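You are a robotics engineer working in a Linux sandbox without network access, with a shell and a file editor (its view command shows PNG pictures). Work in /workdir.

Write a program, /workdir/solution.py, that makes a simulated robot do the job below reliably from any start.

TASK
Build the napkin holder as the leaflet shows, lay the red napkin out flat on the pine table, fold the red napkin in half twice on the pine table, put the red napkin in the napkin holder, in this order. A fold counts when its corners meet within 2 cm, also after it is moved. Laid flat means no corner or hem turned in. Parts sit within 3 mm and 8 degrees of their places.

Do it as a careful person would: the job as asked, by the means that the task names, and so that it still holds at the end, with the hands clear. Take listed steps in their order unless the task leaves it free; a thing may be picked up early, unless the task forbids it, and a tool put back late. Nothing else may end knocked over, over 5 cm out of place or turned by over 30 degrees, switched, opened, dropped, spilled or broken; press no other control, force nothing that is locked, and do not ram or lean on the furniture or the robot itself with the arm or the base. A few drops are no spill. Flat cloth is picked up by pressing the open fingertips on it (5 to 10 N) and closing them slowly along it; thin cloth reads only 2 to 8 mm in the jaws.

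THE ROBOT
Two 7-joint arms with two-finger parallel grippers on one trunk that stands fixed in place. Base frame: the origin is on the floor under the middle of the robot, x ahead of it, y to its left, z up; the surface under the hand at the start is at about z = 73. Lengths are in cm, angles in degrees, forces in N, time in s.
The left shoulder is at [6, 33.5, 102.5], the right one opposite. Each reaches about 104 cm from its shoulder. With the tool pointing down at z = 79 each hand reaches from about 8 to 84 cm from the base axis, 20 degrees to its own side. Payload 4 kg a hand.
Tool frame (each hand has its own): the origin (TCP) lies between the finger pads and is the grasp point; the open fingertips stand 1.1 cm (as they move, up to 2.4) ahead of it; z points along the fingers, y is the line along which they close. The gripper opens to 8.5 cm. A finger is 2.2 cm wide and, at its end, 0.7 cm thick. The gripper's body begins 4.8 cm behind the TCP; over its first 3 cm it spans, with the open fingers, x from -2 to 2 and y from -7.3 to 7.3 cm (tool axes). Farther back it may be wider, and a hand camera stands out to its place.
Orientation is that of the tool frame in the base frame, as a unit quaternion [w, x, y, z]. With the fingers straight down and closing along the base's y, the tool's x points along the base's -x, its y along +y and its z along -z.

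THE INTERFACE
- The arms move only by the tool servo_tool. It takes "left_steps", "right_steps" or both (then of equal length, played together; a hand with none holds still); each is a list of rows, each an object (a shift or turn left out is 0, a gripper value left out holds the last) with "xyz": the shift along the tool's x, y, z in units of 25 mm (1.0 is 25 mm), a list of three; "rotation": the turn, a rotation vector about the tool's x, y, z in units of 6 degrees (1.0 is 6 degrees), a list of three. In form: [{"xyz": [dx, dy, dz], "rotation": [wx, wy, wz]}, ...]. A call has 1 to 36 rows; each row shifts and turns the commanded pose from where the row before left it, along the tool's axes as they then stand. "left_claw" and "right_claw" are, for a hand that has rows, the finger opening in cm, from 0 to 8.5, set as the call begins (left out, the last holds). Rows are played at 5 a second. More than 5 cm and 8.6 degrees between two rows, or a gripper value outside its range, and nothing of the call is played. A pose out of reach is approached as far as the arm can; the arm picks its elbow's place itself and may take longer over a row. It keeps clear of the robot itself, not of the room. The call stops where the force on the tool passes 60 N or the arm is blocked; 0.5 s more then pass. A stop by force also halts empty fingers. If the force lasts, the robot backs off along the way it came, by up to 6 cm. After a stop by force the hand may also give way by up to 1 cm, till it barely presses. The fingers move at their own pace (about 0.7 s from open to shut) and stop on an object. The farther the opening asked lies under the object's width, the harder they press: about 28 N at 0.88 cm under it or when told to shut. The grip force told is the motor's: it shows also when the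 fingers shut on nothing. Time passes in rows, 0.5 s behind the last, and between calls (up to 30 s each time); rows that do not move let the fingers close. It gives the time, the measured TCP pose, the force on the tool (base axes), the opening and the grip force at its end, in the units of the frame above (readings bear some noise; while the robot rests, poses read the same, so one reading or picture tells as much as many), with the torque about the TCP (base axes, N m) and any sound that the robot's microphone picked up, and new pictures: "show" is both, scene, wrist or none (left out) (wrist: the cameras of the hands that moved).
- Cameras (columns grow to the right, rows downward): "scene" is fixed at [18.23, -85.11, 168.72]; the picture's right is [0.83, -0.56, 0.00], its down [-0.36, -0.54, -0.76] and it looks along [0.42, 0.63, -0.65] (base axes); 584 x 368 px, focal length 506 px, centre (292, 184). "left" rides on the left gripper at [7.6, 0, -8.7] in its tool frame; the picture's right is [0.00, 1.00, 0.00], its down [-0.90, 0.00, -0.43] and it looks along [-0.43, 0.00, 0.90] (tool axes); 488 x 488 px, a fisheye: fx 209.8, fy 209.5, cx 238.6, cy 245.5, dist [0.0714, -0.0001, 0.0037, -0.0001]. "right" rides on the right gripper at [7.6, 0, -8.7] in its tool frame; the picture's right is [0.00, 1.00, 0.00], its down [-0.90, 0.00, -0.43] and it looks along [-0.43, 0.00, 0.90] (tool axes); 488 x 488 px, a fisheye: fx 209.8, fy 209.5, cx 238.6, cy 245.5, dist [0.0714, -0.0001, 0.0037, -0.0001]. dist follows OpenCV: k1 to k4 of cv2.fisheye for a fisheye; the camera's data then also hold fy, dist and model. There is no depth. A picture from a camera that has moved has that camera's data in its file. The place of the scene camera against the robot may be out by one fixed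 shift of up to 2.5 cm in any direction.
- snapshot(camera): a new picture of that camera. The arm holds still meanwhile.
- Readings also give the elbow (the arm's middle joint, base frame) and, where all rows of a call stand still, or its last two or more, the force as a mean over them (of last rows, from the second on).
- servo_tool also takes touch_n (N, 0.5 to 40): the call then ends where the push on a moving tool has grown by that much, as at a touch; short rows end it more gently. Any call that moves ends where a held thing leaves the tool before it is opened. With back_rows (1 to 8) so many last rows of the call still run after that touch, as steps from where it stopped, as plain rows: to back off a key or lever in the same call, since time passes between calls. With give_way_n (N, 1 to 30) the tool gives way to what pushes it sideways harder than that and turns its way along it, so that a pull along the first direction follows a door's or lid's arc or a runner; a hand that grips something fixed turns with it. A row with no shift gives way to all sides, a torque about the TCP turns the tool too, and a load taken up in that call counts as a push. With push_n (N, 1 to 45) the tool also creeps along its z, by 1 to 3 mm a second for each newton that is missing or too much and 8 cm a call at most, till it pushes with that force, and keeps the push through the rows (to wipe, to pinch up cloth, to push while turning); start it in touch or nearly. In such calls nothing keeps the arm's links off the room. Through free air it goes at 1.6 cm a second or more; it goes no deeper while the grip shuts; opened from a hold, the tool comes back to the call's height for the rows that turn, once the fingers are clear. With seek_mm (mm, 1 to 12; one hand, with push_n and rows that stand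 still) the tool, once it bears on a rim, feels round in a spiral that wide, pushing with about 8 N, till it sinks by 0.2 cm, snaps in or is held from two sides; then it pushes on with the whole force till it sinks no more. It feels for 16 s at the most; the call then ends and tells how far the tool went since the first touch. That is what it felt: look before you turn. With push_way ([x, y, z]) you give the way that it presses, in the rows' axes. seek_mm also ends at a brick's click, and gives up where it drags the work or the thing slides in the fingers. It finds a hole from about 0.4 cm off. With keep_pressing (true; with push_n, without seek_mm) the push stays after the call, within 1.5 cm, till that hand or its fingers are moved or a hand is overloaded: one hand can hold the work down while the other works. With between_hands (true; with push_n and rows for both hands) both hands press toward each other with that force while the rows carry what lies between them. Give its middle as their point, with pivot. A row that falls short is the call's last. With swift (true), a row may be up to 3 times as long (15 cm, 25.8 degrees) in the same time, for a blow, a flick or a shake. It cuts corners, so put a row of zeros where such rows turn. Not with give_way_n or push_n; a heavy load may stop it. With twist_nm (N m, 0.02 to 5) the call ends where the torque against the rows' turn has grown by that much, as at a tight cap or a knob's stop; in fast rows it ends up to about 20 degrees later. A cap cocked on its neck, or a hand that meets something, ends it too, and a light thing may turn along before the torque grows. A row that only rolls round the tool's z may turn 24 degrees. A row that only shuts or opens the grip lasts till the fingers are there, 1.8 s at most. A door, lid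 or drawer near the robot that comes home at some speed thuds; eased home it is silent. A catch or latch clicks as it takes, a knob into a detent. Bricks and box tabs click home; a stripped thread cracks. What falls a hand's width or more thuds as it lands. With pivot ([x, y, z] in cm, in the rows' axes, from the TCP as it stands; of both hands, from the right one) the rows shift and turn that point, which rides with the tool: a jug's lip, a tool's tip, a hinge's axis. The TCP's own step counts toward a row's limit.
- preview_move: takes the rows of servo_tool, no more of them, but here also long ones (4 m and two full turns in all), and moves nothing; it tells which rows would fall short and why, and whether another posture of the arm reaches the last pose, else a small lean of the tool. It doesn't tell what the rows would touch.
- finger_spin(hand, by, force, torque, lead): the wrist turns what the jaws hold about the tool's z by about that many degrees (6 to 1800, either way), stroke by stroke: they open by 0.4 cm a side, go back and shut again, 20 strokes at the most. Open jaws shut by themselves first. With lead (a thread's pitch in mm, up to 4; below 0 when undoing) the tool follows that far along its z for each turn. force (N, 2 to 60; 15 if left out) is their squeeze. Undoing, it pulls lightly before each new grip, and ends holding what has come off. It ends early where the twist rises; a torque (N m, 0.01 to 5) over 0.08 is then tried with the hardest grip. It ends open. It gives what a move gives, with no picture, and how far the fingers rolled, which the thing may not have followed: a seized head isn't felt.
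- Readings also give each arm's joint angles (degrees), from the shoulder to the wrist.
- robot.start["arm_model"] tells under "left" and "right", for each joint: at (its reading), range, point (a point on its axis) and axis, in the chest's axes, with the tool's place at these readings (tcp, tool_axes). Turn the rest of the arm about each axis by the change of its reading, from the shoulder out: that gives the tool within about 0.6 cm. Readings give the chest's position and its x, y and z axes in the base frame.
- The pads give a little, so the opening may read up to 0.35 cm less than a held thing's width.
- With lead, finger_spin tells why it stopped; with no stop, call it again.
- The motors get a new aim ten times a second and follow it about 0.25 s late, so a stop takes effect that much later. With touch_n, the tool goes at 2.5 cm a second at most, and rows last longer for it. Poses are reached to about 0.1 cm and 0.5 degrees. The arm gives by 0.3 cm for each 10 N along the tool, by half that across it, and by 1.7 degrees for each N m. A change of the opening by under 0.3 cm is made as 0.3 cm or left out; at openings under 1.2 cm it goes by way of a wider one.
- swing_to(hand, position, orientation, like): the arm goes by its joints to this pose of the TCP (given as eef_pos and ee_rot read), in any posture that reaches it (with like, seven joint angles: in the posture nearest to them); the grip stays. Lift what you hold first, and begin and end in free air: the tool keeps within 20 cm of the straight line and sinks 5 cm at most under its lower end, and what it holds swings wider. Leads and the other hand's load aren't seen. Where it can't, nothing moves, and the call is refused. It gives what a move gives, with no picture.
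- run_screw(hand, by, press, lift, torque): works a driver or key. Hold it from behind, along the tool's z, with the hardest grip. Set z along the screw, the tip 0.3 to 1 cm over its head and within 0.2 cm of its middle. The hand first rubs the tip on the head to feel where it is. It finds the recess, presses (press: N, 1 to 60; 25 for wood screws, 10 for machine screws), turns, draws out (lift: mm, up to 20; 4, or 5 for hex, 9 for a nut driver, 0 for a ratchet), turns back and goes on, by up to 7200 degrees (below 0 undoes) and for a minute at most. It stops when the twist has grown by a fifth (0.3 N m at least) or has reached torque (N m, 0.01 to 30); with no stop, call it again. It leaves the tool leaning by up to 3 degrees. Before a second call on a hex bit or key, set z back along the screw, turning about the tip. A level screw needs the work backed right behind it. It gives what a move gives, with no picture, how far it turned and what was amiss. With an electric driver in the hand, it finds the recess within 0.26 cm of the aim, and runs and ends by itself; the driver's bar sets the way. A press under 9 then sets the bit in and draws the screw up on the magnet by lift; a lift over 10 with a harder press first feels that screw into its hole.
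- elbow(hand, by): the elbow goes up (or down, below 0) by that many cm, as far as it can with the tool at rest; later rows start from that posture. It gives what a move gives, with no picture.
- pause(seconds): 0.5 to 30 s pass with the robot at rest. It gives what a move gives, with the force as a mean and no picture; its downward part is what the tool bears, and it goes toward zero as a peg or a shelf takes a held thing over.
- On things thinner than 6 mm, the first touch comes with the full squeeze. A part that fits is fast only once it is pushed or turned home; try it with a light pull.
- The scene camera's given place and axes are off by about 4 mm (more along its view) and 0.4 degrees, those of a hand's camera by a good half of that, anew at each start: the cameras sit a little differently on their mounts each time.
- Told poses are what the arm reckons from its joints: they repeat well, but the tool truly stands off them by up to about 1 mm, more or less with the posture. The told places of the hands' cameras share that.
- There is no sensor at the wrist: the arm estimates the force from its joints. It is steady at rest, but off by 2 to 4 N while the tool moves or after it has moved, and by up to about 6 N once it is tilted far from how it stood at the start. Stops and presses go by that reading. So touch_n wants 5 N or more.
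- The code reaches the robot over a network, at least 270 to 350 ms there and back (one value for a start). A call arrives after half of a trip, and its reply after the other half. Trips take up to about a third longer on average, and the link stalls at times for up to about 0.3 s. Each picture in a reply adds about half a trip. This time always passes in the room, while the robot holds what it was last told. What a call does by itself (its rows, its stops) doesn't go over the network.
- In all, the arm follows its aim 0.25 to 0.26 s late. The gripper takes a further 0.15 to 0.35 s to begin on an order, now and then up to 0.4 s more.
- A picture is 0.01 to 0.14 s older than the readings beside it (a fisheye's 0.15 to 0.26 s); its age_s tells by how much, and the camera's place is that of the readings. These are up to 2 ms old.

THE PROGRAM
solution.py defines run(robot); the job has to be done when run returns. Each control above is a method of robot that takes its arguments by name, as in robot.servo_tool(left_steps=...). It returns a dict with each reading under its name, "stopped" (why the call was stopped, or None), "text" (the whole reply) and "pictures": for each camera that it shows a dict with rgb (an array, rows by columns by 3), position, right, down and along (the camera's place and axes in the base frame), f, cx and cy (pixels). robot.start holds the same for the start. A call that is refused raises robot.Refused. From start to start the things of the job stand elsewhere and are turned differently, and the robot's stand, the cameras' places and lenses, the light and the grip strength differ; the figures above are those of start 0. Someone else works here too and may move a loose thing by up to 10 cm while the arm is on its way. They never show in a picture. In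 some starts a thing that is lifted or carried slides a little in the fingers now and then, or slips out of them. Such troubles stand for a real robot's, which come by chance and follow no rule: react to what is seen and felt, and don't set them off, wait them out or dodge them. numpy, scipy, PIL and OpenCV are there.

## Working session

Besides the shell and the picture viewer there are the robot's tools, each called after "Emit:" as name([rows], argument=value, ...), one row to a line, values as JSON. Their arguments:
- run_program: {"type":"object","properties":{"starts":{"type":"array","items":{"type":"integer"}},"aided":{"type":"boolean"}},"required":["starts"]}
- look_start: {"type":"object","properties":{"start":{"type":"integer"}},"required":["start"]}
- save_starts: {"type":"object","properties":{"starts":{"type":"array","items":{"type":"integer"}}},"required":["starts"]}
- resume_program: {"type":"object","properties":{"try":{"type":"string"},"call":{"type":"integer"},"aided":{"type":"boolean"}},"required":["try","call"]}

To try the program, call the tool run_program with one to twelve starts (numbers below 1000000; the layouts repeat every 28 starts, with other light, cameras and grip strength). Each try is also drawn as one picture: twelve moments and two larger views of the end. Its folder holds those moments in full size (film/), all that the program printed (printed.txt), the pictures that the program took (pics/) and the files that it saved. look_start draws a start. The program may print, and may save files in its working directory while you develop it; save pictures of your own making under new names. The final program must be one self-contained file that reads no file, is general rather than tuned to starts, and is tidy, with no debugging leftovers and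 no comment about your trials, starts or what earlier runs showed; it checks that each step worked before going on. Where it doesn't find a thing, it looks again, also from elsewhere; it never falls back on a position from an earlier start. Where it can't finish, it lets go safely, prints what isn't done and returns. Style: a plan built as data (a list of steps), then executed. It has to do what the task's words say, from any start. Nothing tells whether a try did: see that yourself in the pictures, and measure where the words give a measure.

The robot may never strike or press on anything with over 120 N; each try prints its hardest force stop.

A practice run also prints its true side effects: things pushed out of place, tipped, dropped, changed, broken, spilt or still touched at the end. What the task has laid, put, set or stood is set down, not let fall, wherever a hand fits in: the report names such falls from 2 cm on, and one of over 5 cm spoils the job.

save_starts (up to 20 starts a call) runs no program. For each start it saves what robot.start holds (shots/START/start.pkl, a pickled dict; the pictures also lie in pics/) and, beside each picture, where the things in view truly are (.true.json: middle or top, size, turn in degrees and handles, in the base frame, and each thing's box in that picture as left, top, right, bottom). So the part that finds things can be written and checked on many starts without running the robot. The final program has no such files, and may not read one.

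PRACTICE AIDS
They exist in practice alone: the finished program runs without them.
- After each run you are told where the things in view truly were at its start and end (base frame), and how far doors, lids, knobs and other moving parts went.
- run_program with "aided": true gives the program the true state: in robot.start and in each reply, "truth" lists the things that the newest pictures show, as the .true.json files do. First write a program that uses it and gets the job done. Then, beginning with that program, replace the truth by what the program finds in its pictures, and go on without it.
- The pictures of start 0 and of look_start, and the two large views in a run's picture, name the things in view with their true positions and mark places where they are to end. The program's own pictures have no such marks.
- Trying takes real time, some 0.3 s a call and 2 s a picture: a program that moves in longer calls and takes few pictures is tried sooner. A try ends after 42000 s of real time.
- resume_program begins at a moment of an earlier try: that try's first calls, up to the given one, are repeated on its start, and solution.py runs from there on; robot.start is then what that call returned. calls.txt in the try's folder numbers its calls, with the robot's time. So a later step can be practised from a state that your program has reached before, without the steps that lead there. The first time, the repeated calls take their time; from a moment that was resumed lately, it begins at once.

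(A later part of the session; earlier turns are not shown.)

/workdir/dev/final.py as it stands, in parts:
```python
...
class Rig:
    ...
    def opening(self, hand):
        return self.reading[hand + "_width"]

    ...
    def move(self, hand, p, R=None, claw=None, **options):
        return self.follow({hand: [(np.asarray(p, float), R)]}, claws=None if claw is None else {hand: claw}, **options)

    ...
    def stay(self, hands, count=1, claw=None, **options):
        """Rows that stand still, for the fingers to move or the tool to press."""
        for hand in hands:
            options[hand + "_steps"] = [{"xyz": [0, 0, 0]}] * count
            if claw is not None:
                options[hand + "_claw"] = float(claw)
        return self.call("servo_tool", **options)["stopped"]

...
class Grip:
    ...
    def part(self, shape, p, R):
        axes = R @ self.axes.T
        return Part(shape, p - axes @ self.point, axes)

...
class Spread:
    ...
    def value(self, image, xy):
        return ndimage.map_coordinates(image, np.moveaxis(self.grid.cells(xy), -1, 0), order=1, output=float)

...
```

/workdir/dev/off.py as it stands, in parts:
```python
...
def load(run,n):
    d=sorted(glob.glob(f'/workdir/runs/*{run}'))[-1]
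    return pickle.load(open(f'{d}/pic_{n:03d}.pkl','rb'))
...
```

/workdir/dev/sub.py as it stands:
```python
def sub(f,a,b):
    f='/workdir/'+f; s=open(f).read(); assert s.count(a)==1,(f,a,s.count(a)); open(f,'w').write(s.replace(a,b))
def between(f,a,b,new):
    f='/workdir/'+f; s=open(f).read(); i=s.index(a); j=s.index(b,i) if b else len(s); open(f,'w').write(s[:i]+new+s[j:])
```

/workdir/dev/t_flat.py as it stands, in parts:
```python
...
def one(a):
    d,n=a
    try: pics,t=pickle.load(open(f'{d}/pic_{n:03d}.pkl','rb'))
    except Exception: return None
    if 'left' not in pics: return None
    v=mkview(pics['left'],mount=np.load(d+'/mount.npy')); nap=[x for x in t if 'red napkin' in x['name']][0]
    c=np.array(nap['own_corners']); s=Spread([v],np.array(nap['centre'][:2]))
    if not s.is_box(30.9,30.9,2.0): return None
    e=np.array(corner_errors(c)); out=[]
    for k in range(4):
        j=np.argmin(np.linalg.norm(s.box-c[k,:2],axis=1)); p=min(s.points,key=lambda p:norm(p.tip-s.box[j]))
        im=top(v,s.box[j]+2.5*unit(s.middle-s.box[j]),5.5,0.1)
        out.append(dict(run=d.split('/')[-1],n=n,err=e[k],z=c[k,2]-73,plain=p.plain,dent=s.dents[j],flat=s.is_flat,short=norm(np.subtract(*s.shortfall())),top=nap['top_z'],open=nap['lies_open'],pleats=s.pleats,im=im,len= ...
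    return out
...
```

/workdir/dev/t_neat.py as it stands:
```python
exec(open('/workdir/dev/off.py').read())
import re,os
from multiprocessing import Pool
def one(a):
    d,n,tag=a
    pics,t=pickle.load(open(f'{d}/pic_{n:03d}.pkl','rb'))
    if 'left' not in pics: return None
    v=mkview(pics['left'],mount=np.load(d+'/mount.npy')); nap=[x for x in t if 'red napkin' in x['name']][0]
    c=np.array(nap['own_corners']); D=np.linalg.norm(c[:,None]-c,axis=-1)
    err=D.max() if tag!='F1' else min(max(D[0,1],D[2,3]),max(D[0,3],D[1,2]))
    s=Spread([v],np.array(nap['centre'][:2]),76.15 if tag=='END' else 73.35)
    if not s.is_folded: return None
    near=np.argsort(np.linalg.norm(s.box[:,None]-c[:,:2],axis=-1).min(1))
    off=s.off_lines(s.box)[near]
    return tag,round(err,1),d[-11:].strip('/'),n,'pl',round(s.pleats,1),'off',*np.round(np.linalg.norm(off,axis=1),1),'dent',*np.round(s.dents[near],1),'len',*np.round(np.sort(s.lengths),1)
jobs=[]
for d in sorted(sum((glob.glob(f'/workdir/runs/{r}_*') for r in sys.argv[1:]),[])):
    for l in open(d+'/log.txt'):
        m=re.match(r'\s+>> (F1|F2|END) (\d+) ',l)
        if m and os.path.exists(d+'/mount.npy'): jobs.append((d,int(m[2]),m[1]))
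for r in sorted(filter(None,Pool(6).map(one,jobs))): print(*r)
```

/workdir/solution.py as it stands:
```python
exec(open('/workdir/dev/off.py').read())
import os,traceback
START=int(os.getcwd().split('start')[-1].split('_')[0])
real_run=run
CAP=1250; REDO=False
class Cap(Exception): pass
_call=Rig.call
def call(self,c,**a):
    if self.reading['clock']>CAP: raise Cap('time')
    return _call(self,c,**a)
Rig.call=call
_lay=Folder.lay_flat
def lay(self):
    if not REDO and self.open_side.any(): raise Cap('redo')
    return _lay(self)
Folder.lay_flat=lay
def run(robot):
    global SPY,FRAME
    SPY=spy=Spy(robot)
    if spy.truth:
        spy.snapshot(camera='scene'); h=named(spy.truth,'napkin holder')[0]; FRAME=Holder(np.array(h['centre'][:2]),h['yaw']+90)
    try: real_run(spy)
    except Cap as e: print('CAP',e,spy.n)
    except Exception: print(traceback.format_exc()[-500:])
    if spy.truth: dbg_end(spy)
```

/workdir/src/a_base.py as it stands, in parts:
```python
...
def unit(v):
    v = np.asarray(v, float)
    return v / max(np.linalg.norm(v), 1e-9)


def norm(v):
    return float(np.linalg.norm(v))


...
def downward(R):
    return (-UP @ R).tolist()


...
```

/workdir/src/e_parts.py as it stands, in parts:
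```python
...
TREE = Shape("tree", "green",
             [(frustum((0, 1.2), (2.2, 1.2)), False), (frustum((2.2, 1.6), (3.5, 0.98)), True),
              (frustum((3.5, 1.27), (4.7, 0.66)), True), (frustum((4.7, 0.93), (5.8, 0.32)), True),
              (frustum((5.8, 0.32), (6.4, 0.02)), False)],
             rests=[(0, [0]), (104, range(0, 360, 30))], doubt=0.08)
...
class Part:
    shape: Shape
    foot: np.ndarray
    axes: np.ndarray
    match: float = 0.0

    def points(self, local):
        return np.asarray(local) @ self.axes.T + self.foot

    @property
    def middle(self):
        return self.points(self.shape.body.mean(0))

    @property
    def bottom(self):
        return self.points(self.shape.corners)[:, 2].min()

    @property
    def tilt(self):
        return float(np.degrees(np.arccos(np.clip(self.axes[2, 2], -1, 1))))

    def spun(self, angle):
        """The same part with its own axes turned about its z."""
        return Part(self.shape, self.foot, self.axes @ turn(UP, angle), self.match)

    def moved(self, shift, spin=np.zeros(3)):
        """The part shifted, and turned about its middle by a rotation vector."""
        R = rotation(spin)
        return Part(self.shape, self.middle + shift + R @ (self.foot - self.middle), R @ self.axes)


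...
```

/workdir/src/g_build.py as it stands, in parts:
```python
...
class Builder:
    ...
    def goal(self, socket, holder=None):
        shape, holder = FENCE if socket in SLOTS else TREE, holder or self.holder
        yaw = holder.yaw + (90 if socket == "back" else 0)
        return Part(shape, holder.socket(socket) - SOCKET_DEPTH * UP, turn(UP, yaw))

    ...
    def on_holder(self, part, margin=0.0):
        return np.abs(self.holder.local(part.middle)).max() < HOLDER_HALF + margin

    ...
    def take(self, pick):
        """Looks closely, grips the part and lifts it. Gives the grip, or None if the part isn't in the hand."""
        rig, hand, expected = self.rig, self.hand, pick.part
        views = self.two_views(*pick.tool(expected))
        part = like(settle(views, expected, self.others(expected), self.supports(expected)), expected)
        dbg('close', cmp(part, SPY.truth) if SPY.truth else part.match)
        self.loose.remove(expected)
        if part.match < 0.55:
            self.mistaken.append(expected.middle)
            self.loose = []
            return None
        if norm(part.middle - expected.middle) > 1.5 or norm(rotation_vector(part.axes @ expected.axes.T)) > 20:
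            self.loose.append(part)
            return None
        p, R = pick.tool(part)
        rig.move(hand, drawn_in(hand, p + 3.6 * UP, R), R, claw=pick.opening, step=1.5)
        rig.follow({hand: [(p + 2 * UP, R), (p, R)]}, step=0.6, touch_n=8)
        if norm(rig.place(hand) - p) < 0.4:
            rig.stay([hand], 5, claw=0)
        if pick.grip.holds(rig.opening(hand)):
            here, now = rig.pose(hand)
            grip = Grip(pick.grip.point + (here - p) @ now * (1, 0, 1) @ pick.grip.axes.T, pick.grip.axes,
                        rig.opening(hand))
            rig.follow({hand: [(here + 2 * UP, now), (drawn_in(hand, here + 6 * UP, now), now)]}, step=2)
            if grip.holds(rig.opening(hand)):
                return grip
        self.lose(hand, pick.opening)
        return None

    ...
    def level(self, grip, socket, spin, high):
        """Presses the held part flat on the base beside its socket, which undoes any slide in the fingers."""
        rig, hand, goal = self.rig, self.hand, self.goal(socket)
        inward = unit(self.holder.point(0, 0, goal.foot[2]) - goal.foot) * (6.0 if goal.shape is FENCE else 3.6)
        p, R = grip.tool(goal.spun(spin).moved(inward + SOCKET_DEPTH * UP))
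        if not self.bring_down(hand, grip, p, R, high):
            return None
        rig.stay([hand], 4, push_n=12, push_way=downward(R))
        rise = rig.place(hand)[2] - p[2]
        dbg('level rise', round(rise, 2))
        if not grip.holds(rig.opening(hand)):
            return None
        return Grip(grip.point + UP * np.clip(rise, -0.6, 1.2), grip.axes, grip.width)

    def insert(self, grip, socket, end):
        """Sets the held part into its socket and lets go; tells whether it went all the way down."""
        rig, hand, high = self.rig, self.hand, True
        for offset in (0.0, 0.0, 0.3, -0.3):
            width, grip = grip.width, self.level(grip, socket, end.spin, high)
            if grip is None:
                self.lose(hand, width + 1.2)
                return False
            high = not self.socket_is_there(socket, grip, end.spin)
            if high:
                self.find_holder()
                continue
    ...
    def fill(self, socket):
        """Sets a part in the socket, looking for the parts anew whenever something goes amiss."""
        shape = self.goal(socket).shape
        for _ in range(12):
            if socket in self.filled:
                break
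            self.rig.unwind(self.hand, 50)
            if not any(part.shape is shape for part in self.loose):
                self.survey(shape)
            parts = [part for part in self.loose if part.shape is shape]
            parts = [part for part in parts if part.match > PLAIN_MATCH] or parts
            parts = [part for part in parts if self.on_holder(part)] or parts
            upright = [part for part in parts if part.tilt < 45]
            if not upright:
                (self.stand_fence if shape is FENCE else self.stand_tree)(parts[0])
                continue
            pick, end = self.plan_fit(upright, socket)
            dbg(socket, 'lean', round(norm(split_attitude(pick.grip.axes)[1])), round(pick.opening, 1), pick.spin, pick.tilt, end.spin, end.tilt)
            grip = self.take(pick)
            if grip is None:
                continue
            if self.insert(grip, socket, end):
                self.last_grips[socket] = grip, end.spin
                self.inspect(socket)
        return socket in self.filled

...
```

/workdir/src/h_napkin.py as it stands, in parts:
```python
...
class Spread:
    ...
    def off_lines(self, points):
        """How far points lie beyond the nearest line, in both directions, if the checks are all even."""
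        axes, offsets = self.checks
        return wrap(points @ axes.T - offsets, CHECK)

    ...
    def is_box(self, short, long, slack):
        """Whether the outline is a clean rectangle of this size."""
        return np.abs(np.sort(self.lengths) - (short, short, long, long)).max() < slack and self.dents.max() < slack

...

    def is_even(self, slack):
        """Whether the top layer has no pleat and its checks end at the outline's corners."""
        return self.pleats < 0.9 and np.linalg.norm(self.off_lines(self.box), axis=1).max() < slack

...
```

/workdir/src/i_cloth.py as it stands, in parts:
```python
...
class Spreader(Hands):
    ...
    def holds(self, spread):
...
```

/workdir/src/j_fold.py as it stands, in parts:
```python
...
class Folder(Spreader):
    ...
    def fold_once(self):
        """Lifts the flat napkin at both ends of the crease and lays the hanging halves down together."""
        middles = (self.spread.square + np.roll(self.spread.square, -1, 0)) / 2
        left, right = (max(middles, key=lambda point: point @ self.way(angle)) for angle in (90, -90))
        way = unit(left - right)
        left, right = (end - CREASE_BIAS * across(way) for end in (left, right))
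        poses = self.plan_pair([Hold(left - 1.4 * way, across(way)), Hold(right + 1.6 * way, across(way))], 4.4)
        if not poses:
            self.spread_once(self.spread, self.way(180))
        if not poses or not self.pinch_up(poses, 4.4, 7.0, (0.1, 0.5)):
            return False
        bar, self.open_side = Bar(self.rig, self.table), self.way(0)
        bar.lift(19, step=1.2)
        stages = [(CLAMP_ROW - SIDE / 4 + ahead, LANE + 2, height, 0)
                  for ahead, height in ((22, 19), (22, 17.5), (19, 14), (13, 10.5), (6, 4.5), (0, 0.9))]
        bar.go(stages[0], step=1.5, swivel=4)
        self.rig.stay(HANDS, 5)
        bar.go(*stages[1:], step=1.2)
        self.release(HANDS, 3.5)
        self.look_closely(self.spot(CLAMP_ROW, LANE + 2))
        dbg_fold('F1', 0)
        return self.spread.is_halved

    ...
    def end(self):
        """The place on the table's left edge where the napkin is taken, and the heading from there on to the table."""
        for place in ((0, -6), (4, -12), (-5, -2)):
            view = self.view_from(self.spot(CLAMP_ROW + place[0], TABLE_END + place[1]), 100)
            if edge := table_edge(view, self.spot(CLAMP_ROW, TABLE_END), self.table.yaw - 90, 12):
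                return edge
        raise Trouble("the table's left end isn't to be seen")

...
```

View /workdir/v/a.png

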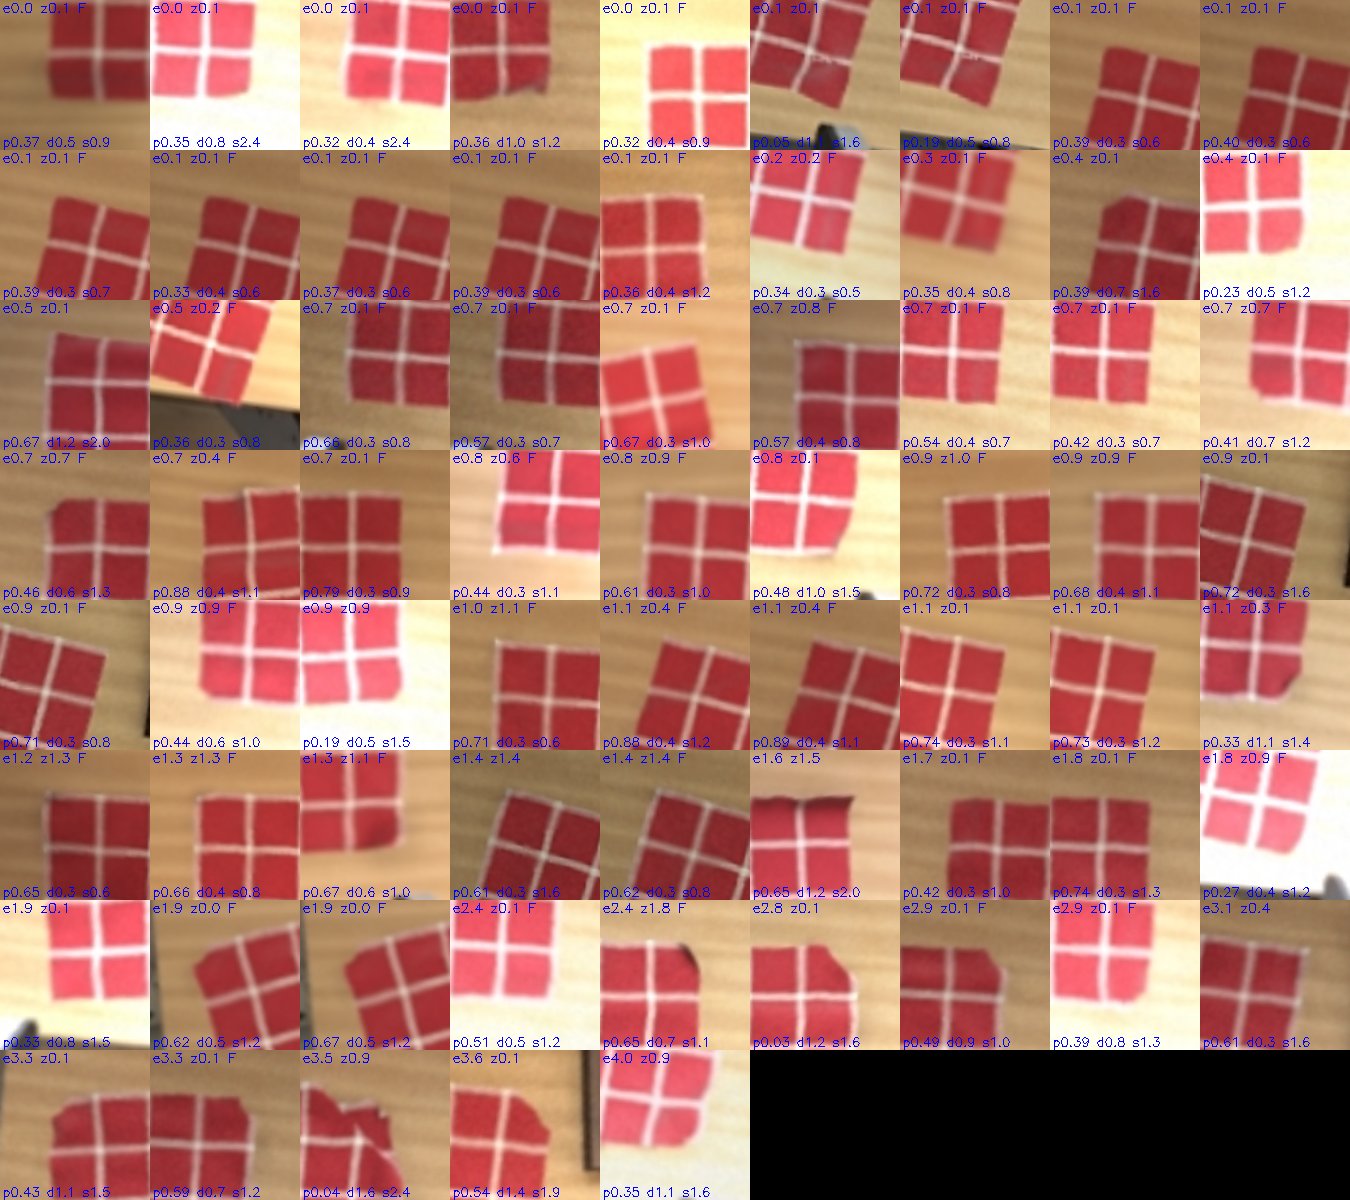

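```bash
cd /workdir && python - <<'EOF'
exec(open('dev/sub.py').read())
sub('dev/t_flat.py',"pleats=s.pleats,im=im,","pleats=s.pleats,im=im,outline=s.outline,box=np.roll(s.box,-j,0),square=s.square,gap=p.gap,sides=p.sides,tip=p.tip,k=k,c=c,red=s.value(s.redness,s.box[j]+np.arange(-2,6,.05)[:,None,None]*unit(s.box[j-1]-s.box[j])+np.arange(-2,6,.05)[:,None]*unit(s.box[(j+1)%4]-s.box[j])),")
EOF
timeout 550 python dev/t_flat.py 041 042 046 048 && python - <<'EOF'
import pickle,numpy as np,cv2,sys,re
R=pickle.load(open('/tmp/flat.pkl','rb'))
def metrics(r):
    o=r['outline']; b=r['box']; d=(b[0]-b.mean(0)); d/=np.linalg.norm(d); t=np.array([-d[1],d[0]])
    h=o@d; top=h.max()
    w=[np.ptp(o[h>top-x]@t) for x in (0.5,1.0,1.5)]
    sq=(r['square']@d).max()-top
    return np.round([*w,(b[0]@d-top),sq,r['gap']],2)
G=np.array([metrics(r) for r in R if r['err']<0.6]); print(np.percentile(G,[50,90,97,100],axis=0).round(2))
for r in sorted(R,key=lambda r:r['err']):
    m=metrics(r)
    if r['err']>1.55 or m[1]>2.95:
        L=open(f"/workdir/runs/{r['run']}/log.txt").read(); f=[x for x in re.findall(r'>> F1 (\d+) (.*?) top',L) if 0<int(x[0])-r['n']<25]
        print(r['run'],r['n'],r['k'],'e',r['err'],'z',round(r['z'],1),'F' if r['flat'] else '-',r['open'],m,f[0][1] if f else '')
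EOF
```

```text
83
[[1.56 2.6  3.58 0.29 0.56 0.47]
 [1.73 2.86 3.86 0.54 0.78 0.65]
 [1.82 2.99 3.95 0.71 0.95 0.72]
 [2.9  3.76 4.3  0.98 1.37 1.  ]]
046_start19 246 2 e 0.0 z 0.1 F 0.98 [1.73 3.07 3.8  0.46 0.71 0.76] 0-1 0.3 -0.6 0.4 | 3-2 0.7 -0.6 0.1
046_start2 564 2 e 0.0 z 0.1 - 0.98 [2.04 3.14 3.77 0.79 1.16 0.68] 
048_start301 264 2 e 0.0 z 0.1 F 0.99 [1.74 2.97 3.97 0.79 0.82 0.35] 0-3 0.1 0.4 0.1 | 1-2 0.9 0.6 0.2
046_start13 282 0 e 0.1 z 0.1 F 1.0 [1.74 2.96 3.84 0.3  0.35 0.64] 0-3 0.1 0.2 0.1 | 1-2 0.3 0.2 0.1
046_start20 472 0 e 0.1 z 0.1 F 0.99 [1.81 2.96 3.89 0.48 0.8  0.64] 0-3 0.7 0.1 -0.2 | 1-2 -0.3 0.2 0.0
046_start4 239 2 e 0.1 z 0.1 F 1.0 [1.65 2.98 3.89 0.51 0.56 0.58] 0-3 0.2 -0.3 1.2 | 1-2 0.6 0.3 0.1
046_start7 307 1 e 0.1 z 0.1 F 0.99 [1.59 2.96 3.91 0.44 0.95 0.51] 0-1 0.3 -0.5 0.0 | 3-2 0.7 -0.7 0.2
048_start288 326 0 e 0.1 z 0.1 F 0.98 [1.84 3.06 3.78 0.29 0.3  0.79] 0-1 0.4 -0.3 0.2 | 3-2 0.6 -0.2 0.1
041_start12 241 2 e 0.2 z 0.1 F 1.0 [1.79 3.05 3.89 0.61 0.78 0.72] 0-3 0.0 0.0 0.4 | 1-2 0.8 0.4 0.0
046_start3 863 2 e 0.2 z 0.1 F 1.0 [1.6  2.98 3.98 0.53 0.57 0.46] 0-3 0.2 0.0 0.1 | 1-2 0.5 0.2 0.1
046_start3 1044 0 e 0.3 z 0.1 F 1.0 [1.72 3.56 4.25 0.74 0.75 0.31] 
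048_start286 445 0 e 0.3 z 0.1 F 1.0 [2.16 3.34 4.13 0.45 0.54 0.78] 0-3 -0.2 0.3 0.0 | 1-2 1.2 1.8 2.6
046_start2 597 3 e 0.4 z 0.1 - 0.99 [2.9  3.76 4.3  0.74 1.15 0.91] 
048_start288 326 1 e 0.4 z 0.1 F 0.98 [2.18 3.35 3.93 0.51 1.25 1.  ] 0-1 0.4 -0.3 0.2 | 3-2 0.6 -0.2 0.1
042_start9 55 2 e 0.6 z 0.1 F 0.99 [1.83 3.37 3.87 0.64 1.09 0.63] 0-3 0.5 -0.5 0.0 | 1-2 -1.7 -1.2 -1.7
046_start2 715 3 e 0.7 z 0.7 F 0.99 [2.34 3.18 3.99 0.72 1.16 0.84] 
046_start2 762 3 e 0.7 z 0.7 F 0.99 [2.44 3.34 4.18 0.64 1.01 0.81] 0-3 -0.0 2.3 -0.7 | 1-2 0.8 2.9 0.4
048_start286 412 1 e 0.8 z 0.1 - 1.0 [2.3  3.76 4.45 0.92 1.34 0.39] 
048_start295 598 3 e 1.1 z 0.3 F 0.98 [2.89 3.82 4.26 1.03 1.25 0.54] 
042_start6 115 2 e 1.6 z 1.5 - 0.97 [ 1.12  2.07  2.94 -0.04  0.7   0.29] 
046_start2 629 2 e 1.7 z 0.1 F 1.0 [1.69 2.8  3.65 0.34 0.5  0.65] 0-3 2.9 -0.2 0.2 | 1-2 -0.3 -0.8 -0.1
046_start2 762 2 e 1.8 z 0.1 F 0.99 [1.5  2.44 3.46 0.32 0.56 0.38] 0-3 -0.0 2.3 -0.7 | 1-2 0.8 2.9 0.4
046_start2 1215 1 e 1.8 z 0.9 F 0.99 [2.05 3.11 3.77 0.42 1.17 0.92] 0-1 1.5 -1.7 0.1 | 3-2 0.6 -0.6 0.0
046_start2 681 2 e 1.9 z 0.1 - 0.99 [2.21 3.13 3.87 0.75 0.98 0.73] 
046_start20 650 1 e 1.9 z 0.0 F 0.98 [2.37 3.31 4.08 0.39 1.16 0.66] 0-3 -0.0 -0.4 0.0 | 1-2 0.3 -1.0 -0.3
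046_start20 652 1 e 1.9 z 0.0 F 0.98 [2.44 3.33 4.12 0.39 1.14 0.62] 0-3 -0.0 -0.4 0.0 | 1-2 0.3 -1.0 -0.3
046_start2 715 0 e 2.4 z 0.1 F 0.99 [1.63 2.75 3.68 0.48 0.52 0.63] 
048_start286 445 1 e 2.4 z 1.8 F 1.0 [2.45 3.55 4.18 0.62 0.99 0.58] 0-3 -0.2 0.3 0.0 | 1-2 1.2 1.8 2.6
048_start286 380 1 e 2.8 z 0.1 - 0.99 [3.86 4.45 5.02 1.09 1.49 0.07] 
046_start2 629 3 e 2.9 z 0.1 F 1.0 [2.96 3.78 4.4  0.8  0.96 0.77] 0-3 2.9 -0.2 0.2 | 1-2 -0.3 -0.8 -0.1
046_start2 762 1 e 2.9 z 0.1 F 0.99 [2.39 3.35 4.12 0.81 1.25 0.69] 0-3 -0.0 2.3 -0.7 | 1-2 0.8 2.9 0.4
046_start2 597 0 e 3.1 z 0.4 - 0.99 [1.49 2.48 3.47 0.25 0.13 0.46] 
046_start2 681 1 e 3.3 z 0.1 - 0.99 [2.54 3.72 4.74 1.1  1.47 0.61] 
046_start2 715 1 e 3.3 z 0.1 F 0.99 [2.43 3.49 4.15 0.63 0.93 0.67] 
046_start2 564 1 e 3.5 z 0.9 - 0.98 [2.51 3.58 4.35 1.59 2.41 0.64] 
048_start288 293 1 e 3.6 z 0.1 - 1.0 [3.9  4.48 5.7  1.33 1.87 0.54] 
046_start2 597 1 e 4.0 z 0.9 - 0.99 [2.65 3.59 4.16 1.11 1.61 0.8 ] 
```

```bash
cd /workdir && timeout 550 python dev/t_neat.py 041 042 046 048 > /tmp/neat.txt; awk '$1=="F1" && ($2>=1.0 || $10>1.1 || $11>1.1 || $15>1.1 || $16>1.1)' /tmp/neat.txt; awk '$1!="F1" && $2>=1.5' /tmp/neat.txt; for t in F1 F2 END; do awk -v t=$t '$1==t{printf "%s ",$2}END{print ""}' /tmp/neat.txt; done
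```

```text
F1 0.2 48_start298 263 pl 0.0 off 0.2 0.5 1.7 0.4 dent 0.5 0.3 0.8 0.3 len 13.7 15.6 30.4 30.8
F1 0.5 48_start280 322 pl 0.0 off 0.5 0.4 0.4 0.1 dent 0.2 0.3 1.4 0.3 len 14.8 15.4 30.7 31.0
F1 0.5 48_start285 323 pl 0.0 off 0.3 0.3 1.2 0.5 dent 0.5 0.4 0.5 0.3 len 14.6 15.5 30.4 30.9
F1 0.8 046_start20 490 pl 0.3 off 0.2 0.5 1.3 0.2 dent 0.6 0.6 0.8 0.3 len 14.4 15.1 30.2 31.4
F1 1.0 041_start0 355 pl 0.4 off 0.2 0.4 0.6 0.4 dent 0.5 0.5 0.6 0.2 len 14.9 15.4 30.4 31.4
F1 1.0 041_start6 796 pl 0.0 off 0.4 0.1 0.4 0.1 dent 0.5 0.3 0.4 0.3 len 14.9 15.5 30.8 31.2
F1 1.0 046_start7 325 pl 0.0 off 0.1 0.4 0.8 0.7 dent 0.7 0.8 0.7 0.7 len 15.2 15.3 29.7 31.6
F1 1.1 042_start20 71 pl 0.0 off 0.2 0.5 0.1 0.4 dent 0.3 0.4 0.3 0.3 len 15.1 15.2 30.9 31.3
F1 1.1 046_start11 324 pl 0.0 off 0.2 0.3 0.9 0.6 dent 0.6 0.4 0.6 0.4 len 15.1 15.2 29.8 31.5
F1 1.1 046_start20 670 pl 0.0 off 0.6 0.4 0.3 0.6 dent 0.3 0.3 0.4 0.4 len 14.7 14.7 31.1 31.2
F1 1.1 48_start301 284 pl 0.0 off 0.2 0.7 0.2 0.2 dent 0.4 0.4 0.3 0.2 len 14.9 15.4 30.9 31.4
F1 1.2 042_start8 73 pl 0.0 off 0.1 0.5 0.2 0.1 dent 0.4 0.4 0.3 0.4 len 15.3 15.5 31.1 31.3
F1 1.3 046_start4 257 pl 0.0 off 0.2 0.3 0.2 0.5 dent 0.5 0.3 0.3 0.3 len 15.3 15.6 30.6 31.4
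F1 1.5 041_start6 381 pl 0.0 off 0.2 0.7 0.3 0.4 dent 0.4 0.7 0.2 0.4 len 15.0 15.4 30.6 31.4
F1 1.5 042_start25 75 pl 0.0 off 0.1 0.5 0.3 0.3 dent 0.5 0.2 0.4 0.4 len 15.3 15.5 30.7 31.1
F1 1.5 046_start1 275 pl 0.0 off 0.1 0.4 0.3 0.3 dent 0.3 0.2 0.2 0.3 len 15.0 15.3 30.9 31.1
F1 2.2 041_start25 285 pl 2.5 off 0.6 1.7 1.9 0.7 dent 0.4 0.5 0.4 0.3 len 15.2 15.2 30.5 30.9
F1 2.2 046_start2 1233 pl 0.1 off 0.1 0.4 0.8 0.3 dent 0.6 0.6 0.4 0.4 len 14.9 15.5 30.7 31.5
F1 2.7 042_start9 73 pl 4.7 off 0.5 2.1 1.3 0.8 dent 0.5 1.2 0.5 0.4 len 15.0 15.6 30.4 30.9
F1 2.9 046_start2 647 pl 0.0 off 1.8 0.1 1.3 1.2 dent 0.6 1.0 0.5 0.3 len 14.5 16.2 30.9 31.0
F1 3.0 046_start2 780 pl 0.0 off 1.7 1.1 1.6 0.6 dent 1.1 1.5 0.4 0.6 len 15.0 15.0 30.4 32.3
F1 3.1 046_start2 345 pl 5.2 off 0.6 1.9 1.3 0.5 dent 0.7 0.6 0.5 0.4 len 15.3 15.4 30.2 31.0
F1 3.4 48_start286 463 pl 0.0 off 0.1 0.5 0.5 0.4 dent 0.7 0.8 0.3 0.2 len 14.9 15.1 30.5 31.3
F1 3.7 046_start3 1009 pl 0.8 off 0.4 1.0 1.1 1.5 dent 0.9 0.3 0.7 0.9 len 13.7 16.2 30.7 30.9
END 1.5 48_start296 367 pl 0.2 off 1.5 1.1 1.3 1.3 dent 1.4 0.2 0.3 0.3 len 14.3 15.4 15.4 15.5
END 1.6 046_start1 347 pl 0.0 off 1.4 1.2 1.5 1.3 dent 0.4 0.3 0.2 0.3 len 14.5 15.5 15.6 15.8
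END 1.6 046_start9 406 pl 0.0 off 1.7 2.2 1.5 1.6 dent 0.3 1.7 0.2 0.3 len 13.4 15.5 15.6 15.7
END 1.6 48_start301 356 pl 0.0 off 1.3 0.9 0.6 0.6 dent 0.8 1.1 0.5 0.5 len 13.7 14.8 15.2 15.4
END 1.7 046_start13 374 pl 0.0 off 1.6 1.4 1.7 1.4 dent 0.3 0.3 0.3 0.3 len 14.5 15.6 15.6 16.0
END 1.7 48_start290 357 pl 0.0 off 1.6 1.3 1.4 1.4 dent 0.3 0.2 0.2 0.4 len 14.6 15.3 15.6 15.6
END 1.8 046_start19 336 pl 0.0 off 1.1 1.1 0.8 1.0 dent 0.5 0.3 0.2 0.2 len 14.4 15.5 15.6 15.7
END 1.9 046_start11 396 pl 0.0 off 1.4 1.8 1.3 1.5 dent 0.3 0.6 0.2 0.5 len 14.8 15.4 15.6 16.2
END 2.0 041_start6 865 pl 0.0 off 1.0 0.8 2.0 1.4 dent 0.3 1.0 2.0 0.4 len 13.2 14.3 15.9 16.1
END 2.4 046_start20 740 pl 0.0 off 1.2 1.5 1.6 1.1 dent 0.5 0.3 0.3 0.3 len 14.5 15.1 15.7 16.1
END 2.5 041_start12 330 pl 0.0 off 1.0 0.9 1.5 0.9 dent 1.0 0.3 0.3 0.3 len 14.0 14.8 15.6 15.8
END 2.5 046_start2 1305 pl 0.5 off 0.5 0.5 0.1 0.3 dent 0.3 0.2 0.3 0.3 len 14.7 15.3 15.3 15.5
END 2.7 041_start5 410 pl 0.0 off 0.8 0.3 1.3 0.8 dent 0.7 0.9 0.2 0.3 len 14.5 14.6 14.7 15.6
END 4.3 041_start25 356 pl 2.0 off 2.2 1.3 1.8 0.4 dent 0.8 0.4 0.4 0.4 len 15.1 15.1 15.2 15.8
END 5.4 041_start17 337 pl 0.0 off 1.3 0.2 1.3 0.9 dent 0.4 0.4 0.2 0.3 len 14.5 14.5 15.1 15.6
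END 5.4 041_start8 393 pl 0.1 off 1.0 1.4 1.2 1.2 dent 0.3 0.2 0.2 0.2 len 14.6 15.3 15.6 15.7
END 5.8 48_start286 535 pl 5.6 off 2.0 0.3 1.5 2.0 dent 1.5 1.5 1.5 1.6 len 13.4 15.3 15.8 18.4
END 6.2 041_start10 451 pl 0.1 off 1.4 1.3 1.2 1.0 dent 0.4 0.8 0.4 0.5 len 14.3 15.1 15.6 17.3
END 7.1 041_start0 426 pl 0.0 off 1.7 1.9 1.5 1.4 dent 0.2 0.6 0.3 0.3 len 15.4 15.6 15.8 16.0
END 7.4 041_start23 400 pl 1.2 off 1.4 1.2 1.3 1.7 dent 0.2 1.1 0.3 0.4 len 15.6 15.7 15.7 16.7
F2 1.5 042_start10 120 pl 0.1 off 0.6 0.3 0.4 0.8 dent 0.5 0.6 0.3 0.3 len 14.8 14.9 15.0 15.4
F2 1.6 046_start19 293 pl 0.0 off 0.8 0.5 0.3 0.6 dent 0.5 0.3 0.2 0.3 len 14.9 15.0 15.7 15.8
F2 1.6 48_start301 313 pl 0.0 off 0.7 1.3 1.3 0.3 dent 1.1 0.2 0.3 0.3 len 14.2 15.3 15.5 16.2
F2 1.8 042_start25 122 pl 0.0 off 0.3 0.5 0.4 0.3 dent 0.4 0.3 0.2 0.5 len 14.9 15.0 15.1 15.6
F2 1.9 041_start6 409 pl 0.0 off 0.8 0.1 0.9 0.5 dent 0.8 0.4 0.3 0.3 len 14.7 14.9 15.3 15.3
F2 1.9 041_start6 822 pl 0.0 off 2.1 1.2 0.8 0.4 dent 0.3 0.3 0.7 0.3 len 14.8 15.3 15.7 15.8
F2 2.0 042_start23 124 pl 0.0 off 0.2 0.6 0.2 0.9 dent 0.5 0.2 0.2 0.3 len 14.5 15.2 15.3 15.4
F2 2.1 046_start20 383 pl 0.0 off 1.9 1.5 1.9 1.6 dent 0.2 0.2 0.2 0.4 len 15.0 15.4 16.1 16.2
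F2 2.5 042_start0 118 pl 0.0 off 0.4 0.3 0.4 0.8 dent 0.6 0.3 0.2 0.3 len 14.7 15.0 15.5 15.6
F2 2.5 046_start20 697 pl 0.0 off 0.7 0.6 0.6 0.8 dent 0.2 0.2 0.2 0.3 len 14.8 15.4 15.5 15.6
F2 2.6 042_start9 120 pl 0.0 off 0.4 0.2 0.3 0.1 dent 0.3 0.7 0.2 0.5 len 15.1 15.2 15.6 15.7
F2 2.6 046_start2 1262 pl 0.9 off 0.4 0.5 0.1 0.3 dent 0.3 0.2 0.2 0.3 len 14.8 15.3 15.6 15.6
F2 3.2 48_start286 492 pl 0.0 off 0.6 0.6 1.3 0.6 dent 0.8 0.3 0.2 0.3 len 14.3 15.0 15.7 15.7
F2 4.7 041_start5 367 pl 0.4 off 1.1 0.7 0.8 0.6 dent 0.3 0.4 0.3 0.5 len 15.0 15.1 15.2 15.2
F2 5.3 041_start8 350 pl 0.4 off 0.5 0.2 0.7 0.7 dent 0.6 0.3 0.2 0.2 len 14.9 14.9 15.0 15.3
F2 5.4 041_start12 287 pl 0.5 off 1.7 1.0 1.0 0.2 dent 0.6 0.4 0.3 0.2 len 14.9 14.9 15.3 15.6
F2 5.5 041_start17 294 pl 0.9 off 1.4 0.7 0.8 0.2 dent 0.4 0.5 0.3 0.3 len 14.8 14.9 15.2 15.9
F2 5.8 041_start0 383 pl 1.0 off 1.3 0.8 1.1 0.4 dent 0.9 0.3 0.3 0.3 len 14.7 15.1 15.2 15.5
F2 6.0 041_start25 313 pl 2.1 off 0.7 0.2 0.7 0.4 dent 0.3 0.3 0.3 0.4 len 15.2 15.2 15.2 15.4
F2 6.2 041_start10 408 pl 1.0 off 1.2 0.8 1.0 0.3 dent 0.6 0.2 0.3 0.2 len 14.9 15.1 15.2 15.6
F2 6.3 041_start23 357 pl 0.1 off 1.6 0.8 1.0 0.3 dent 0.6 0.2 0.4 0.3 len 14.7 14.8 15.2 15.6
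F2 9.5 042_start8 124 pl 6.2 off 0.7 1.7 1.6 0.3 dent 0.2 0.7 0.3 0.5 len 13.5 14.1 15.3 15.4
0.2 0.3 0.4 0.4 0.4 0.4 0.5 0.5 0.5 0.5 0.5 0.5 0.5 0.5 0.6 0.6 0.6 0.7 0.7 0.7 0.7 0.8 0.8 0.8 0.9 0.9 0.9 0.9 0.9 1.0 1.0 1.0 1.1 1.1 1.1 1.1 1.2 1.3 1.5 1.5 1.5 2.2 2.2 2.7 2.9 3.0 3.1 3.4 3.7 
0.8 0.9 0.9 0.9 1.0 1.0 1.0 1.0 1.0 1.1 1.1 1.2 1.2 1.2 1.2 1.3 1.4 1.5 1.6 1.6 1.8 1.9 1.9 2.0 2.1 2.5 2.5 2.6 2.6 3.2 4.7 5.3 5.4 5.5 5.8 6.0 6.2 6.3 9.5 
0.8 0.9 0.9 1.2 1.3 1.3 1.5 1.6 1.6 1.6 1.7 1.7 1.8 1.9 2.0 2.4 2.5 2.5 2.7 4.3 5.4 5.4 5.8 6.2 7.1 7.4 
```

```bash
cd /workdir && python - <<'EOF'
exec(open('dev/sub.py').read())
sub('src/g_build.py','''        """Presses the held part flat on the base beside its socket, which undoes any slide in the fingers."""''',
'''        """Undoes any slide in the fingers: on the base beside its socket, a fence is pressed flat, a tree gripped anew."""''')
sub('src/g_build.py','''            return None
        rig.stay([hand], 4, push_n=12, push_way=downward(R))
''','''            return None
        if goal.shape is TREE:
            rig.stay([hand], 3, claw=grip.width + 1.2)
            rig.move(hand, p + 0.1 * UP, R, step=0.4)
            rig.stay([hand], 4, claw=0)
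            return grip if grip.holds(rig.opening(hand)) else None
        rig.stay([hand], 4, push_n=12, push_way=downward(R))
''')
sub('src/g_build.py','(0.0, 0.0, 0.3, -0.3)','(0.0, 0.0, -0.3, 0.3)')
sub('src/g_build.py','''            parts = [part for part in parts if self.on_holder(part)] or parts
''','''            nearest = sorted(filter(self.on_holder, parts), key=lambda part: norm(part.middle - self.goal(socket).middle))
            parts = nearest[:1] or parts
''')
between('src/h_napkin.py','    def is_even(self, slack):','    @property\n    def is_folded','''    @property
    def mismatches(self):
        """For each corner of the box, how far from it the top layer's checks end."""
        return np.linalg.norm(self.off_lines(self.box), axis=1)

    def is_halved(self, open_side):
        outer = np.argsort(self.box @ open_side)[2:]
        return self.is_box(15.2, 30.8, 2.0) and self.pleats < 0.9 and np.maximum(self.mismatches, self.dents)[outer].max() < 1

    @property
    def is_quartered(self):
        return self.is_box(15.2, 15.2, 1.8) and self.pleats < 0.9 and self.mismatches.max() < 1.8

''')
sub('src/j_fold.py','self.spread.is_halved','self.spread.is_halved(self.open_side)')
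EOF
cat dev/sub.py; sed -n '/def is_flat/,/def lies_as_in/p' src/h_napkin.py; cat dev/sol_build.py; sed -n '/^class Part/,/^def /p' src/e_parts.py | head -50
```

```text
def sub(f,a,b):
    f='/workdir/'+f; s=open(f).read(); assert s.count(a)==1,(f,a,s.count(a)); open(f,'w').write(s.replace(a,b))
def between(f,a,b,new):
    f='/workdir/'+f; s=open(f).read(); i=s.index(a); j=s.index(b,i) if b else len(s); open(f,'w').write(s[:i]+new+s[j:])
    def is_flat(self):
        return self.is_box(SIDE - 0.3, SIDE - 0.3, 1.1) and norm(np.subtract(*self.shortfall())) < 1.4

    @property
    def mismatches(self):
        """For each corner of the box, how far from it the top layer's checks end."""
        return np.linalg.norm(self.off_lines(self.box), axis=1)

    def is_halved(self, open_side):
        outer = np.argsort(self.box @ open_side)[2:]
        return self.is_box(15.2, 30.8, 2.0) and self.pleats < 0.9 and np.maximum(self.mismatches, self.dents)[outer].max() < 1

    @property
    def is_quartered(self):
        return self.is_box(15.2, 15.2, 1.8) and self.pleats < 0.9 and self.mismatches.max() < 1.8

    @property
    def is_folded(self):
        return self.is_box(SIDE / 2, SIDE, 4) or self.is_box(SIDE / 2, SIDE / 2, 4)

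    def lies_as_in(self, view):
exec(open('/workdir/dev/off.py').read())
def run(robot):
    global SPY
    SPY=spy=Spy(robot); rig=Rig(spy); b=Builder(rig)
    rig.follow({'left':[PARK['left']],'right':[([55,-18,97],attitude(15,15,15))]})
    b.find_holder()
    try:
        for s in [*SLOTS,*HOLES]: b.fill(s)
    except Trouble as e: print(e)
    rig.look_down('right',b.holder.point(-8,0,105))
    if spy.truth:
        h=named(spy.truth,'napkin holder')[0]; H=Holder(np.array(h['centre'][:2]),h['yaw']+90)
        print('SEATED',sum(abs(t['foot_top_z'][0]-75)<0.15 and t['tilt']<3 for t in named(spy.truth,'fence')+named(spy.truth,'tree')))
class Part:
    shape: Shape
    foot: np.ndarray
    axes: np.ndarray
    match: float = 0.0

    def points(self, local):
        return np.asarray(local) @ self.axes.T + self.foot

    @property
    def middle(self):
        return self.points(self.shape.body.mean(0))

    @property
    def bottom(self):
        return self.points(self.shape.corners)[:, 2].min()

    @property
    def tilt(self):
        return float(np.degrees(np.arccos(np.clip(self.axes[2, 2], -1, 1))))

    def spun(self, angle):
        """The same part with its own axes turned about its z."""
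        return Part(self.shape, self.foot, self.axes @ turn(UP, angle), self.match)

    def moved(self, shift, spin=np.zeros(3)):
        """The part shifted, and turned about its middle by a rotation vector."""
        R = rotation(spin)
        return Part(self.shape, self.middle + shift + R @ (self.foot - self.middle), R @ self.axes)


def resting(shape, tilt, yaw, middle, support):
```

```bash
cd /workdir && cp dev/sol_build.py solution.py
```

```text
(no output)
```

Emit:
run_program(starts=[280,292,295,301], aided=true)

```text
start 280: the program ran to its end; ended at 500 s after 241 calls; force stops 0; side effects: none; picture: runs/049_start280/film.png
truly, at the start (base frame, cm): napkin holder middle [71.3, -5.6, 75.0], turned -99.0 degrees; long picket fence middle [77.6, -35.0, 76.3], turned 72.0 degrees; long picket fence middle [74.9, -29.2, 76.3], turned -99.0 degrees; long picket fence middle [69.8, -28.4, 76.3], turned -99.0 degrees; turned green tree middle [62.5, -31.9, 77.4], turned 30.0 degrees; turned green tree middle [66.7, -40.5, 76.2], turned 153.0 degrees; turned green tree middle [52.2, -18.6, 76.2], turned 127.0 degrees; turned green tree middle [56.4, -25.2, 77.4], turned 179.0 degrees; red napkin middle [89.1, 25.2, 74.4], its own corners [[91.4, 28.7, 73.1], [98.2, 23.6, 74.1], [93.4, 14.5, 73.3], [77.2, 32.9, 73.2]], 34% lying open; pine table top [64.9, -26.4, 73.0], turned -100.0 degrees; napkin holder top [71.3, -5.6, 75.8], turned -99.0 degrees; brown project board middle [70.0, -13.8, 73.6], turned -99.0 degrees
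truly, at the end (base frame, cm): napkin holder middle [71.4, -6.2, 75.0], turned -100.0 degrees; long picket fence middle [82.5, -8.1, 77.1], turned 80.0 degrees; long picket fence middle [69.5, -17.2, 77.1], turned 170.0 degrees; long picket fence middle [73.4, 4.9, 77.1], turned 170.0 degrees; turned green tree middle [84.4, 2.9, 78.2], turned -145.0 degrees; turned green tree middle [62.4, 6.8, 78.2], turned -90.0 degrees; turned green tree middle [58.5, -15.3, 78.2], turned 139.0 degrees; turned green tree middle [80.5, -19.2, 78.2], turned 175.0 degrees; red napkin middle [89.1, 25.2, 74.4], its own corners [[91.4, 28.7, 73.1], [98.2, 23.6, 74.1], [93.4, 14.5, 73.3], [77.2, 32.9, 73.2]], 34% lying open; pine table top [64.9, -26.4, 73.0], turned -100.0 degrees; napkin holder top [71.4, -6.2, 75.8], turned -100.0 degrees; brown project board middle [70.0, -13.8, 73.6], turned -99.0 degrees; napkin holder leaflet middle [96.3, -18.8, 86.3], turned -100.0 degrees
SEATED 7

start 292: the program ran to its end; ended at 475 s after 231 calls; force stops 0; side effects: none; picture: runs/049_start292/film.png
truly, at the start (base frame, cm): napkin holder middle [69.9, -11.6, 75.0], turned -101.0 degrees; long picket fence middle [77.0, -44.2, 76.3], turned 93.0 degrees; long picket fence middle [69.5, -33.8, 76.3], turned 117.0 degrees; long picket fence middle [65.2, -45.9, 75.8], turned -71.0 degrees; turned green tree middle [57.2, -45.8, 76.2], turned -74.0 degrees; turned green tree middle [59.0, -37.0, 77.4], turned 108.0 degrees; turned green tree middle [49.5, -21.6, 76.2], turned -150.0 degrees; turned green tree middle [44.6, -29.9, 76.2], turned 140.0 degrees; red napkin middle [86.1, 19.6, 74.5], its own corners [[90.6, 21.0, 73.1], [91.4, 12.1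, 74.5], [79.2, 6.1, 73.4], [80.7, 33.7, 73.1]], 39% lying open; pine table top [62.8, -31.9, 73.0], turned -101.0 degrees; napkin holder top [69.9, -11.6, 75.8], turned -101.0 degrees; brown project board middle [68.3, -19.8, 73.6], turned -101.0 degrees; green t-shirt middle [68.3, -70.6, 76.3], its own corners (two of the hem, then the upper outer ends) [[61.8, -70.0, 73.1], [66.6, -70.4, 73.1], [69.7, -81.0, 73.1], [64.4, -62.4, 73.1]], the middle of its top edge [75.8, -73.4, 73.2], 19% lying open
truly, at the end (base frame, cm): napkin holder middle [69.7, -11.9, 75.0], turned -102.0 degrees; long picket fence middle [67.4, -22.9, 77.1], turned 168.0 degrees; long picket fence middle [72.0, -0.9, 77.1], turned 168.0 degrees; long picket fence middle [80.7, -14.2, 77.1], turned 78.0 degrees; turned green tree middle [61.1, 1.4, 78.2], turned -24.0 degrees; turned green tree middle [78.3, -25.2, 78.2], turned 119.0 degrees; turned green tree middle [83.0, -3.3, 78.2], turned -128.0 degrees; turned green tree middle [56.4, -20.6, 78.2], turned 156.0 degrees; red napkin middle [86.1, 19.6, 74.5], its own corners [[90.6, 21.0, 73.1], [91.4, 12.1, 74.5], [79.2, 6.1, 73.4], [80.7, 33.7, 73.1]], 39% lying open; pine table top [62.8, -31.9, 73.0], turned -101.0 degrees; napkin holder top [69.7, -11.9, 75.8], turned -102.0 degrees; brown project board middle [68.3, -19.8, 73.6], turned -101.0 degrees; napkin holder leaflet middle [94.3, -24.8, 86.3], turned -101.0 degrees
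SEATED 7

start 295: the program ran to its end; ended at 420 s after 218 calls; force stops 0; side effects: none; picture: runs/049_start295/film.png
truly, at the start (base frame, cm): napkin holder middle [69.5, -4.5, 75.0], turned -96.0 degrees; long picket fence middle [74.9, -37.5, 75.1], turned 177.0 degrees; long picket fence middle [74.2, -28.0, 76.3], turned -96.0 degrees; long picket fence middle [69.1, -27.4, 76.3], turned -96.0 degrees; turned green tree middle [63.4, -27.3, 77.4], turned -3.0 degrees; turned green tree middle [61.3, -38.9, 76.2], turned -24.0 degrees; turned green tree middle [49.9, -25.1, 76.2], turned -20.0 degrees; turned green tree middle [57.0, -26.8, 77.4], turned 33.0 degrees; red napkin middle [77.9, 33.4, 74.7], its own corners [[81.5, 34.7, 73.1], [83.5, 26.4, 73.1], [75.2, 25.6, 73.1], [74.9, 46.6, 73.1]], 31% lying open; pine table top [64.1, -25.3, 73.0], turned -96.0 degrees; napkin holder top [69.5, -4.5, 75.8], turned -96.0 degrees; brown project board middle [68.6, -12.8, 73.6], turned -96.0 degrees
truly, at the end (base frame, cm): napkin holder middle [69.3, -5.2, 75.0], turned -97.0 degrees; long picket fence middle [80.5, -6.7, 77.1], turned -97.0 degrees; long picket fence middle [70.8, 5.9, 77.1], turned 173.0 degrees; long picket fence middle [67.9, -16.3, 77.1], turned 173.0 degrees; turned green tree middle [81.9, 4.4, 78.2], turned 31.0 degrees; turned green tree middle [56.8, -14.9, 78.2], turned 73.0 degrees; turned green tree middle [79.0, -17.8, 78.2], turned -9.0 degrees; turned green tree middle [59.7, 7.3, 78.2], turned 54.0 degrees; red napkin middle [77.9, 33.4, 74.7], its own corners [[81.5, 34.7, 73.1], [83.5, 26.4, 73.1], [75.2, 25.6, 73.1], [74.9, 46.6, 73.1]], 31% lying open; pine table top [64.1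, -25.3, 73.0], turned -96.0 degrees; napkin holder top [69.3, -5.2, 75.8], turned -97.0 degrees; brown project board middle [68.6, -12.8, 73.6], turned -96.0 degrees; napkin holder leaflet middle [95.9, -13.8, 86.3], turned -96.0 degrees
SEATED 7

start 301: the program ran to its end; ended at 404 s after 211 calls; force stops 0; side effects: none; picture: runs/049_start301/film.png
truly, at the start (base frame, cm): napkin holder middle [67.3, -12.4, 75.0], turned -93.0 degrees; long picket fence middle [78.5, -35.9, 76.3], turned -93.0 degrees; long picket fence middle [60.0, -38.8, 76.3], turned 99.0 degrees; long picket fence middle [68.1, -30.6, 76.3], turned 14.0 degrees; turned green tree middle [60.4, -47.9, 76.2], turned 126.0 degrees; turned green tree middle [73.2, -45.1, 76.2], turned -41.0 degrees; turned green tree middle [51.5, -29.5, 77.4], turned 177.0 degrees; turned green tree middle [45.4, -33.8, 76.2], turned -62.0 degrees; red napkin middle [72.4, 22.1, 74.4], its own corners [[74.2, 25.8, 73.1], [81.4, 22.2, 73.1], [74.0, 11.1, 73.1], [60.3, 29.7, 73.1]], 39% lying open; pine table top [63.0, -33.5, 73.0], turned -93.0 degrees; napkin holder top [67.3, -12.4, 75.8], turned -93.0 degrees; brown project board middle [66.8, -20.7, 73.6], turned -93.0 degrees; green t-shirt middle [73.7, -71.0, 76.3], its own corners (two of the hem, then the upper outer ends) [[67.2, -71.3, 73.1], [72.0, -71.1, 73.1], [76.6, -81.2, 73.1], [68.7, -63.4, 73.1]], the middle of its top edge [81.5, -72.8, 73.2], 19% lying open; napkin holder leaflet middle [93.5, -27.8, 86.3], turned -93.0 degrees
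truly, at the end (base frame, cm): napkin holder middle [67.0, -12.8, 75.0], turned -93.0 degrees; long picket fence middle [66.4, -24.0, 77.1], turned 177.0 degrees; long picket fence middle [67.7, -1.6, 77.1], turned 177.0 degrees; long picket fence middle [78.2, -13.5, 77.1], turned 87.0 degrees; turned green tree middle [78.9, -2.3, 78.2], turned -159.0 degrees; turned green tree middle [77.6, -24.7, 78.2], turned -23.0 degrees; turned green tree middle [55.2, -23.4, 78.2], turned 175.0 degrees; turned green tree middle [56.5, -0.9, 78.2], turned -38.0 degrees; red napkin middle [72.4, 22.1, 74.4], its own corners [[74.2, 25.8, 73.1], [81.4, 22.2, 73.1], [74.0, 11.1, 73.1], [60.3, 29.7, 73.1]], 39% lying open; pine table top [63.0, -33.5, 73.0], turned -93.0 degrees; napkin holder top [67.0, -12.8, 75.8], turned -93.0 degrees; brown project board middle [66.8, -20.7, 73.6], turned -93.0 degrees; napkin holder leaflet middle [93.5, -27.8, 86.3], turned -93.0 degrees; carton leaflet middle [74.4, 72.4, 86.3], turned -93.0 degrees
SEATED 7
```

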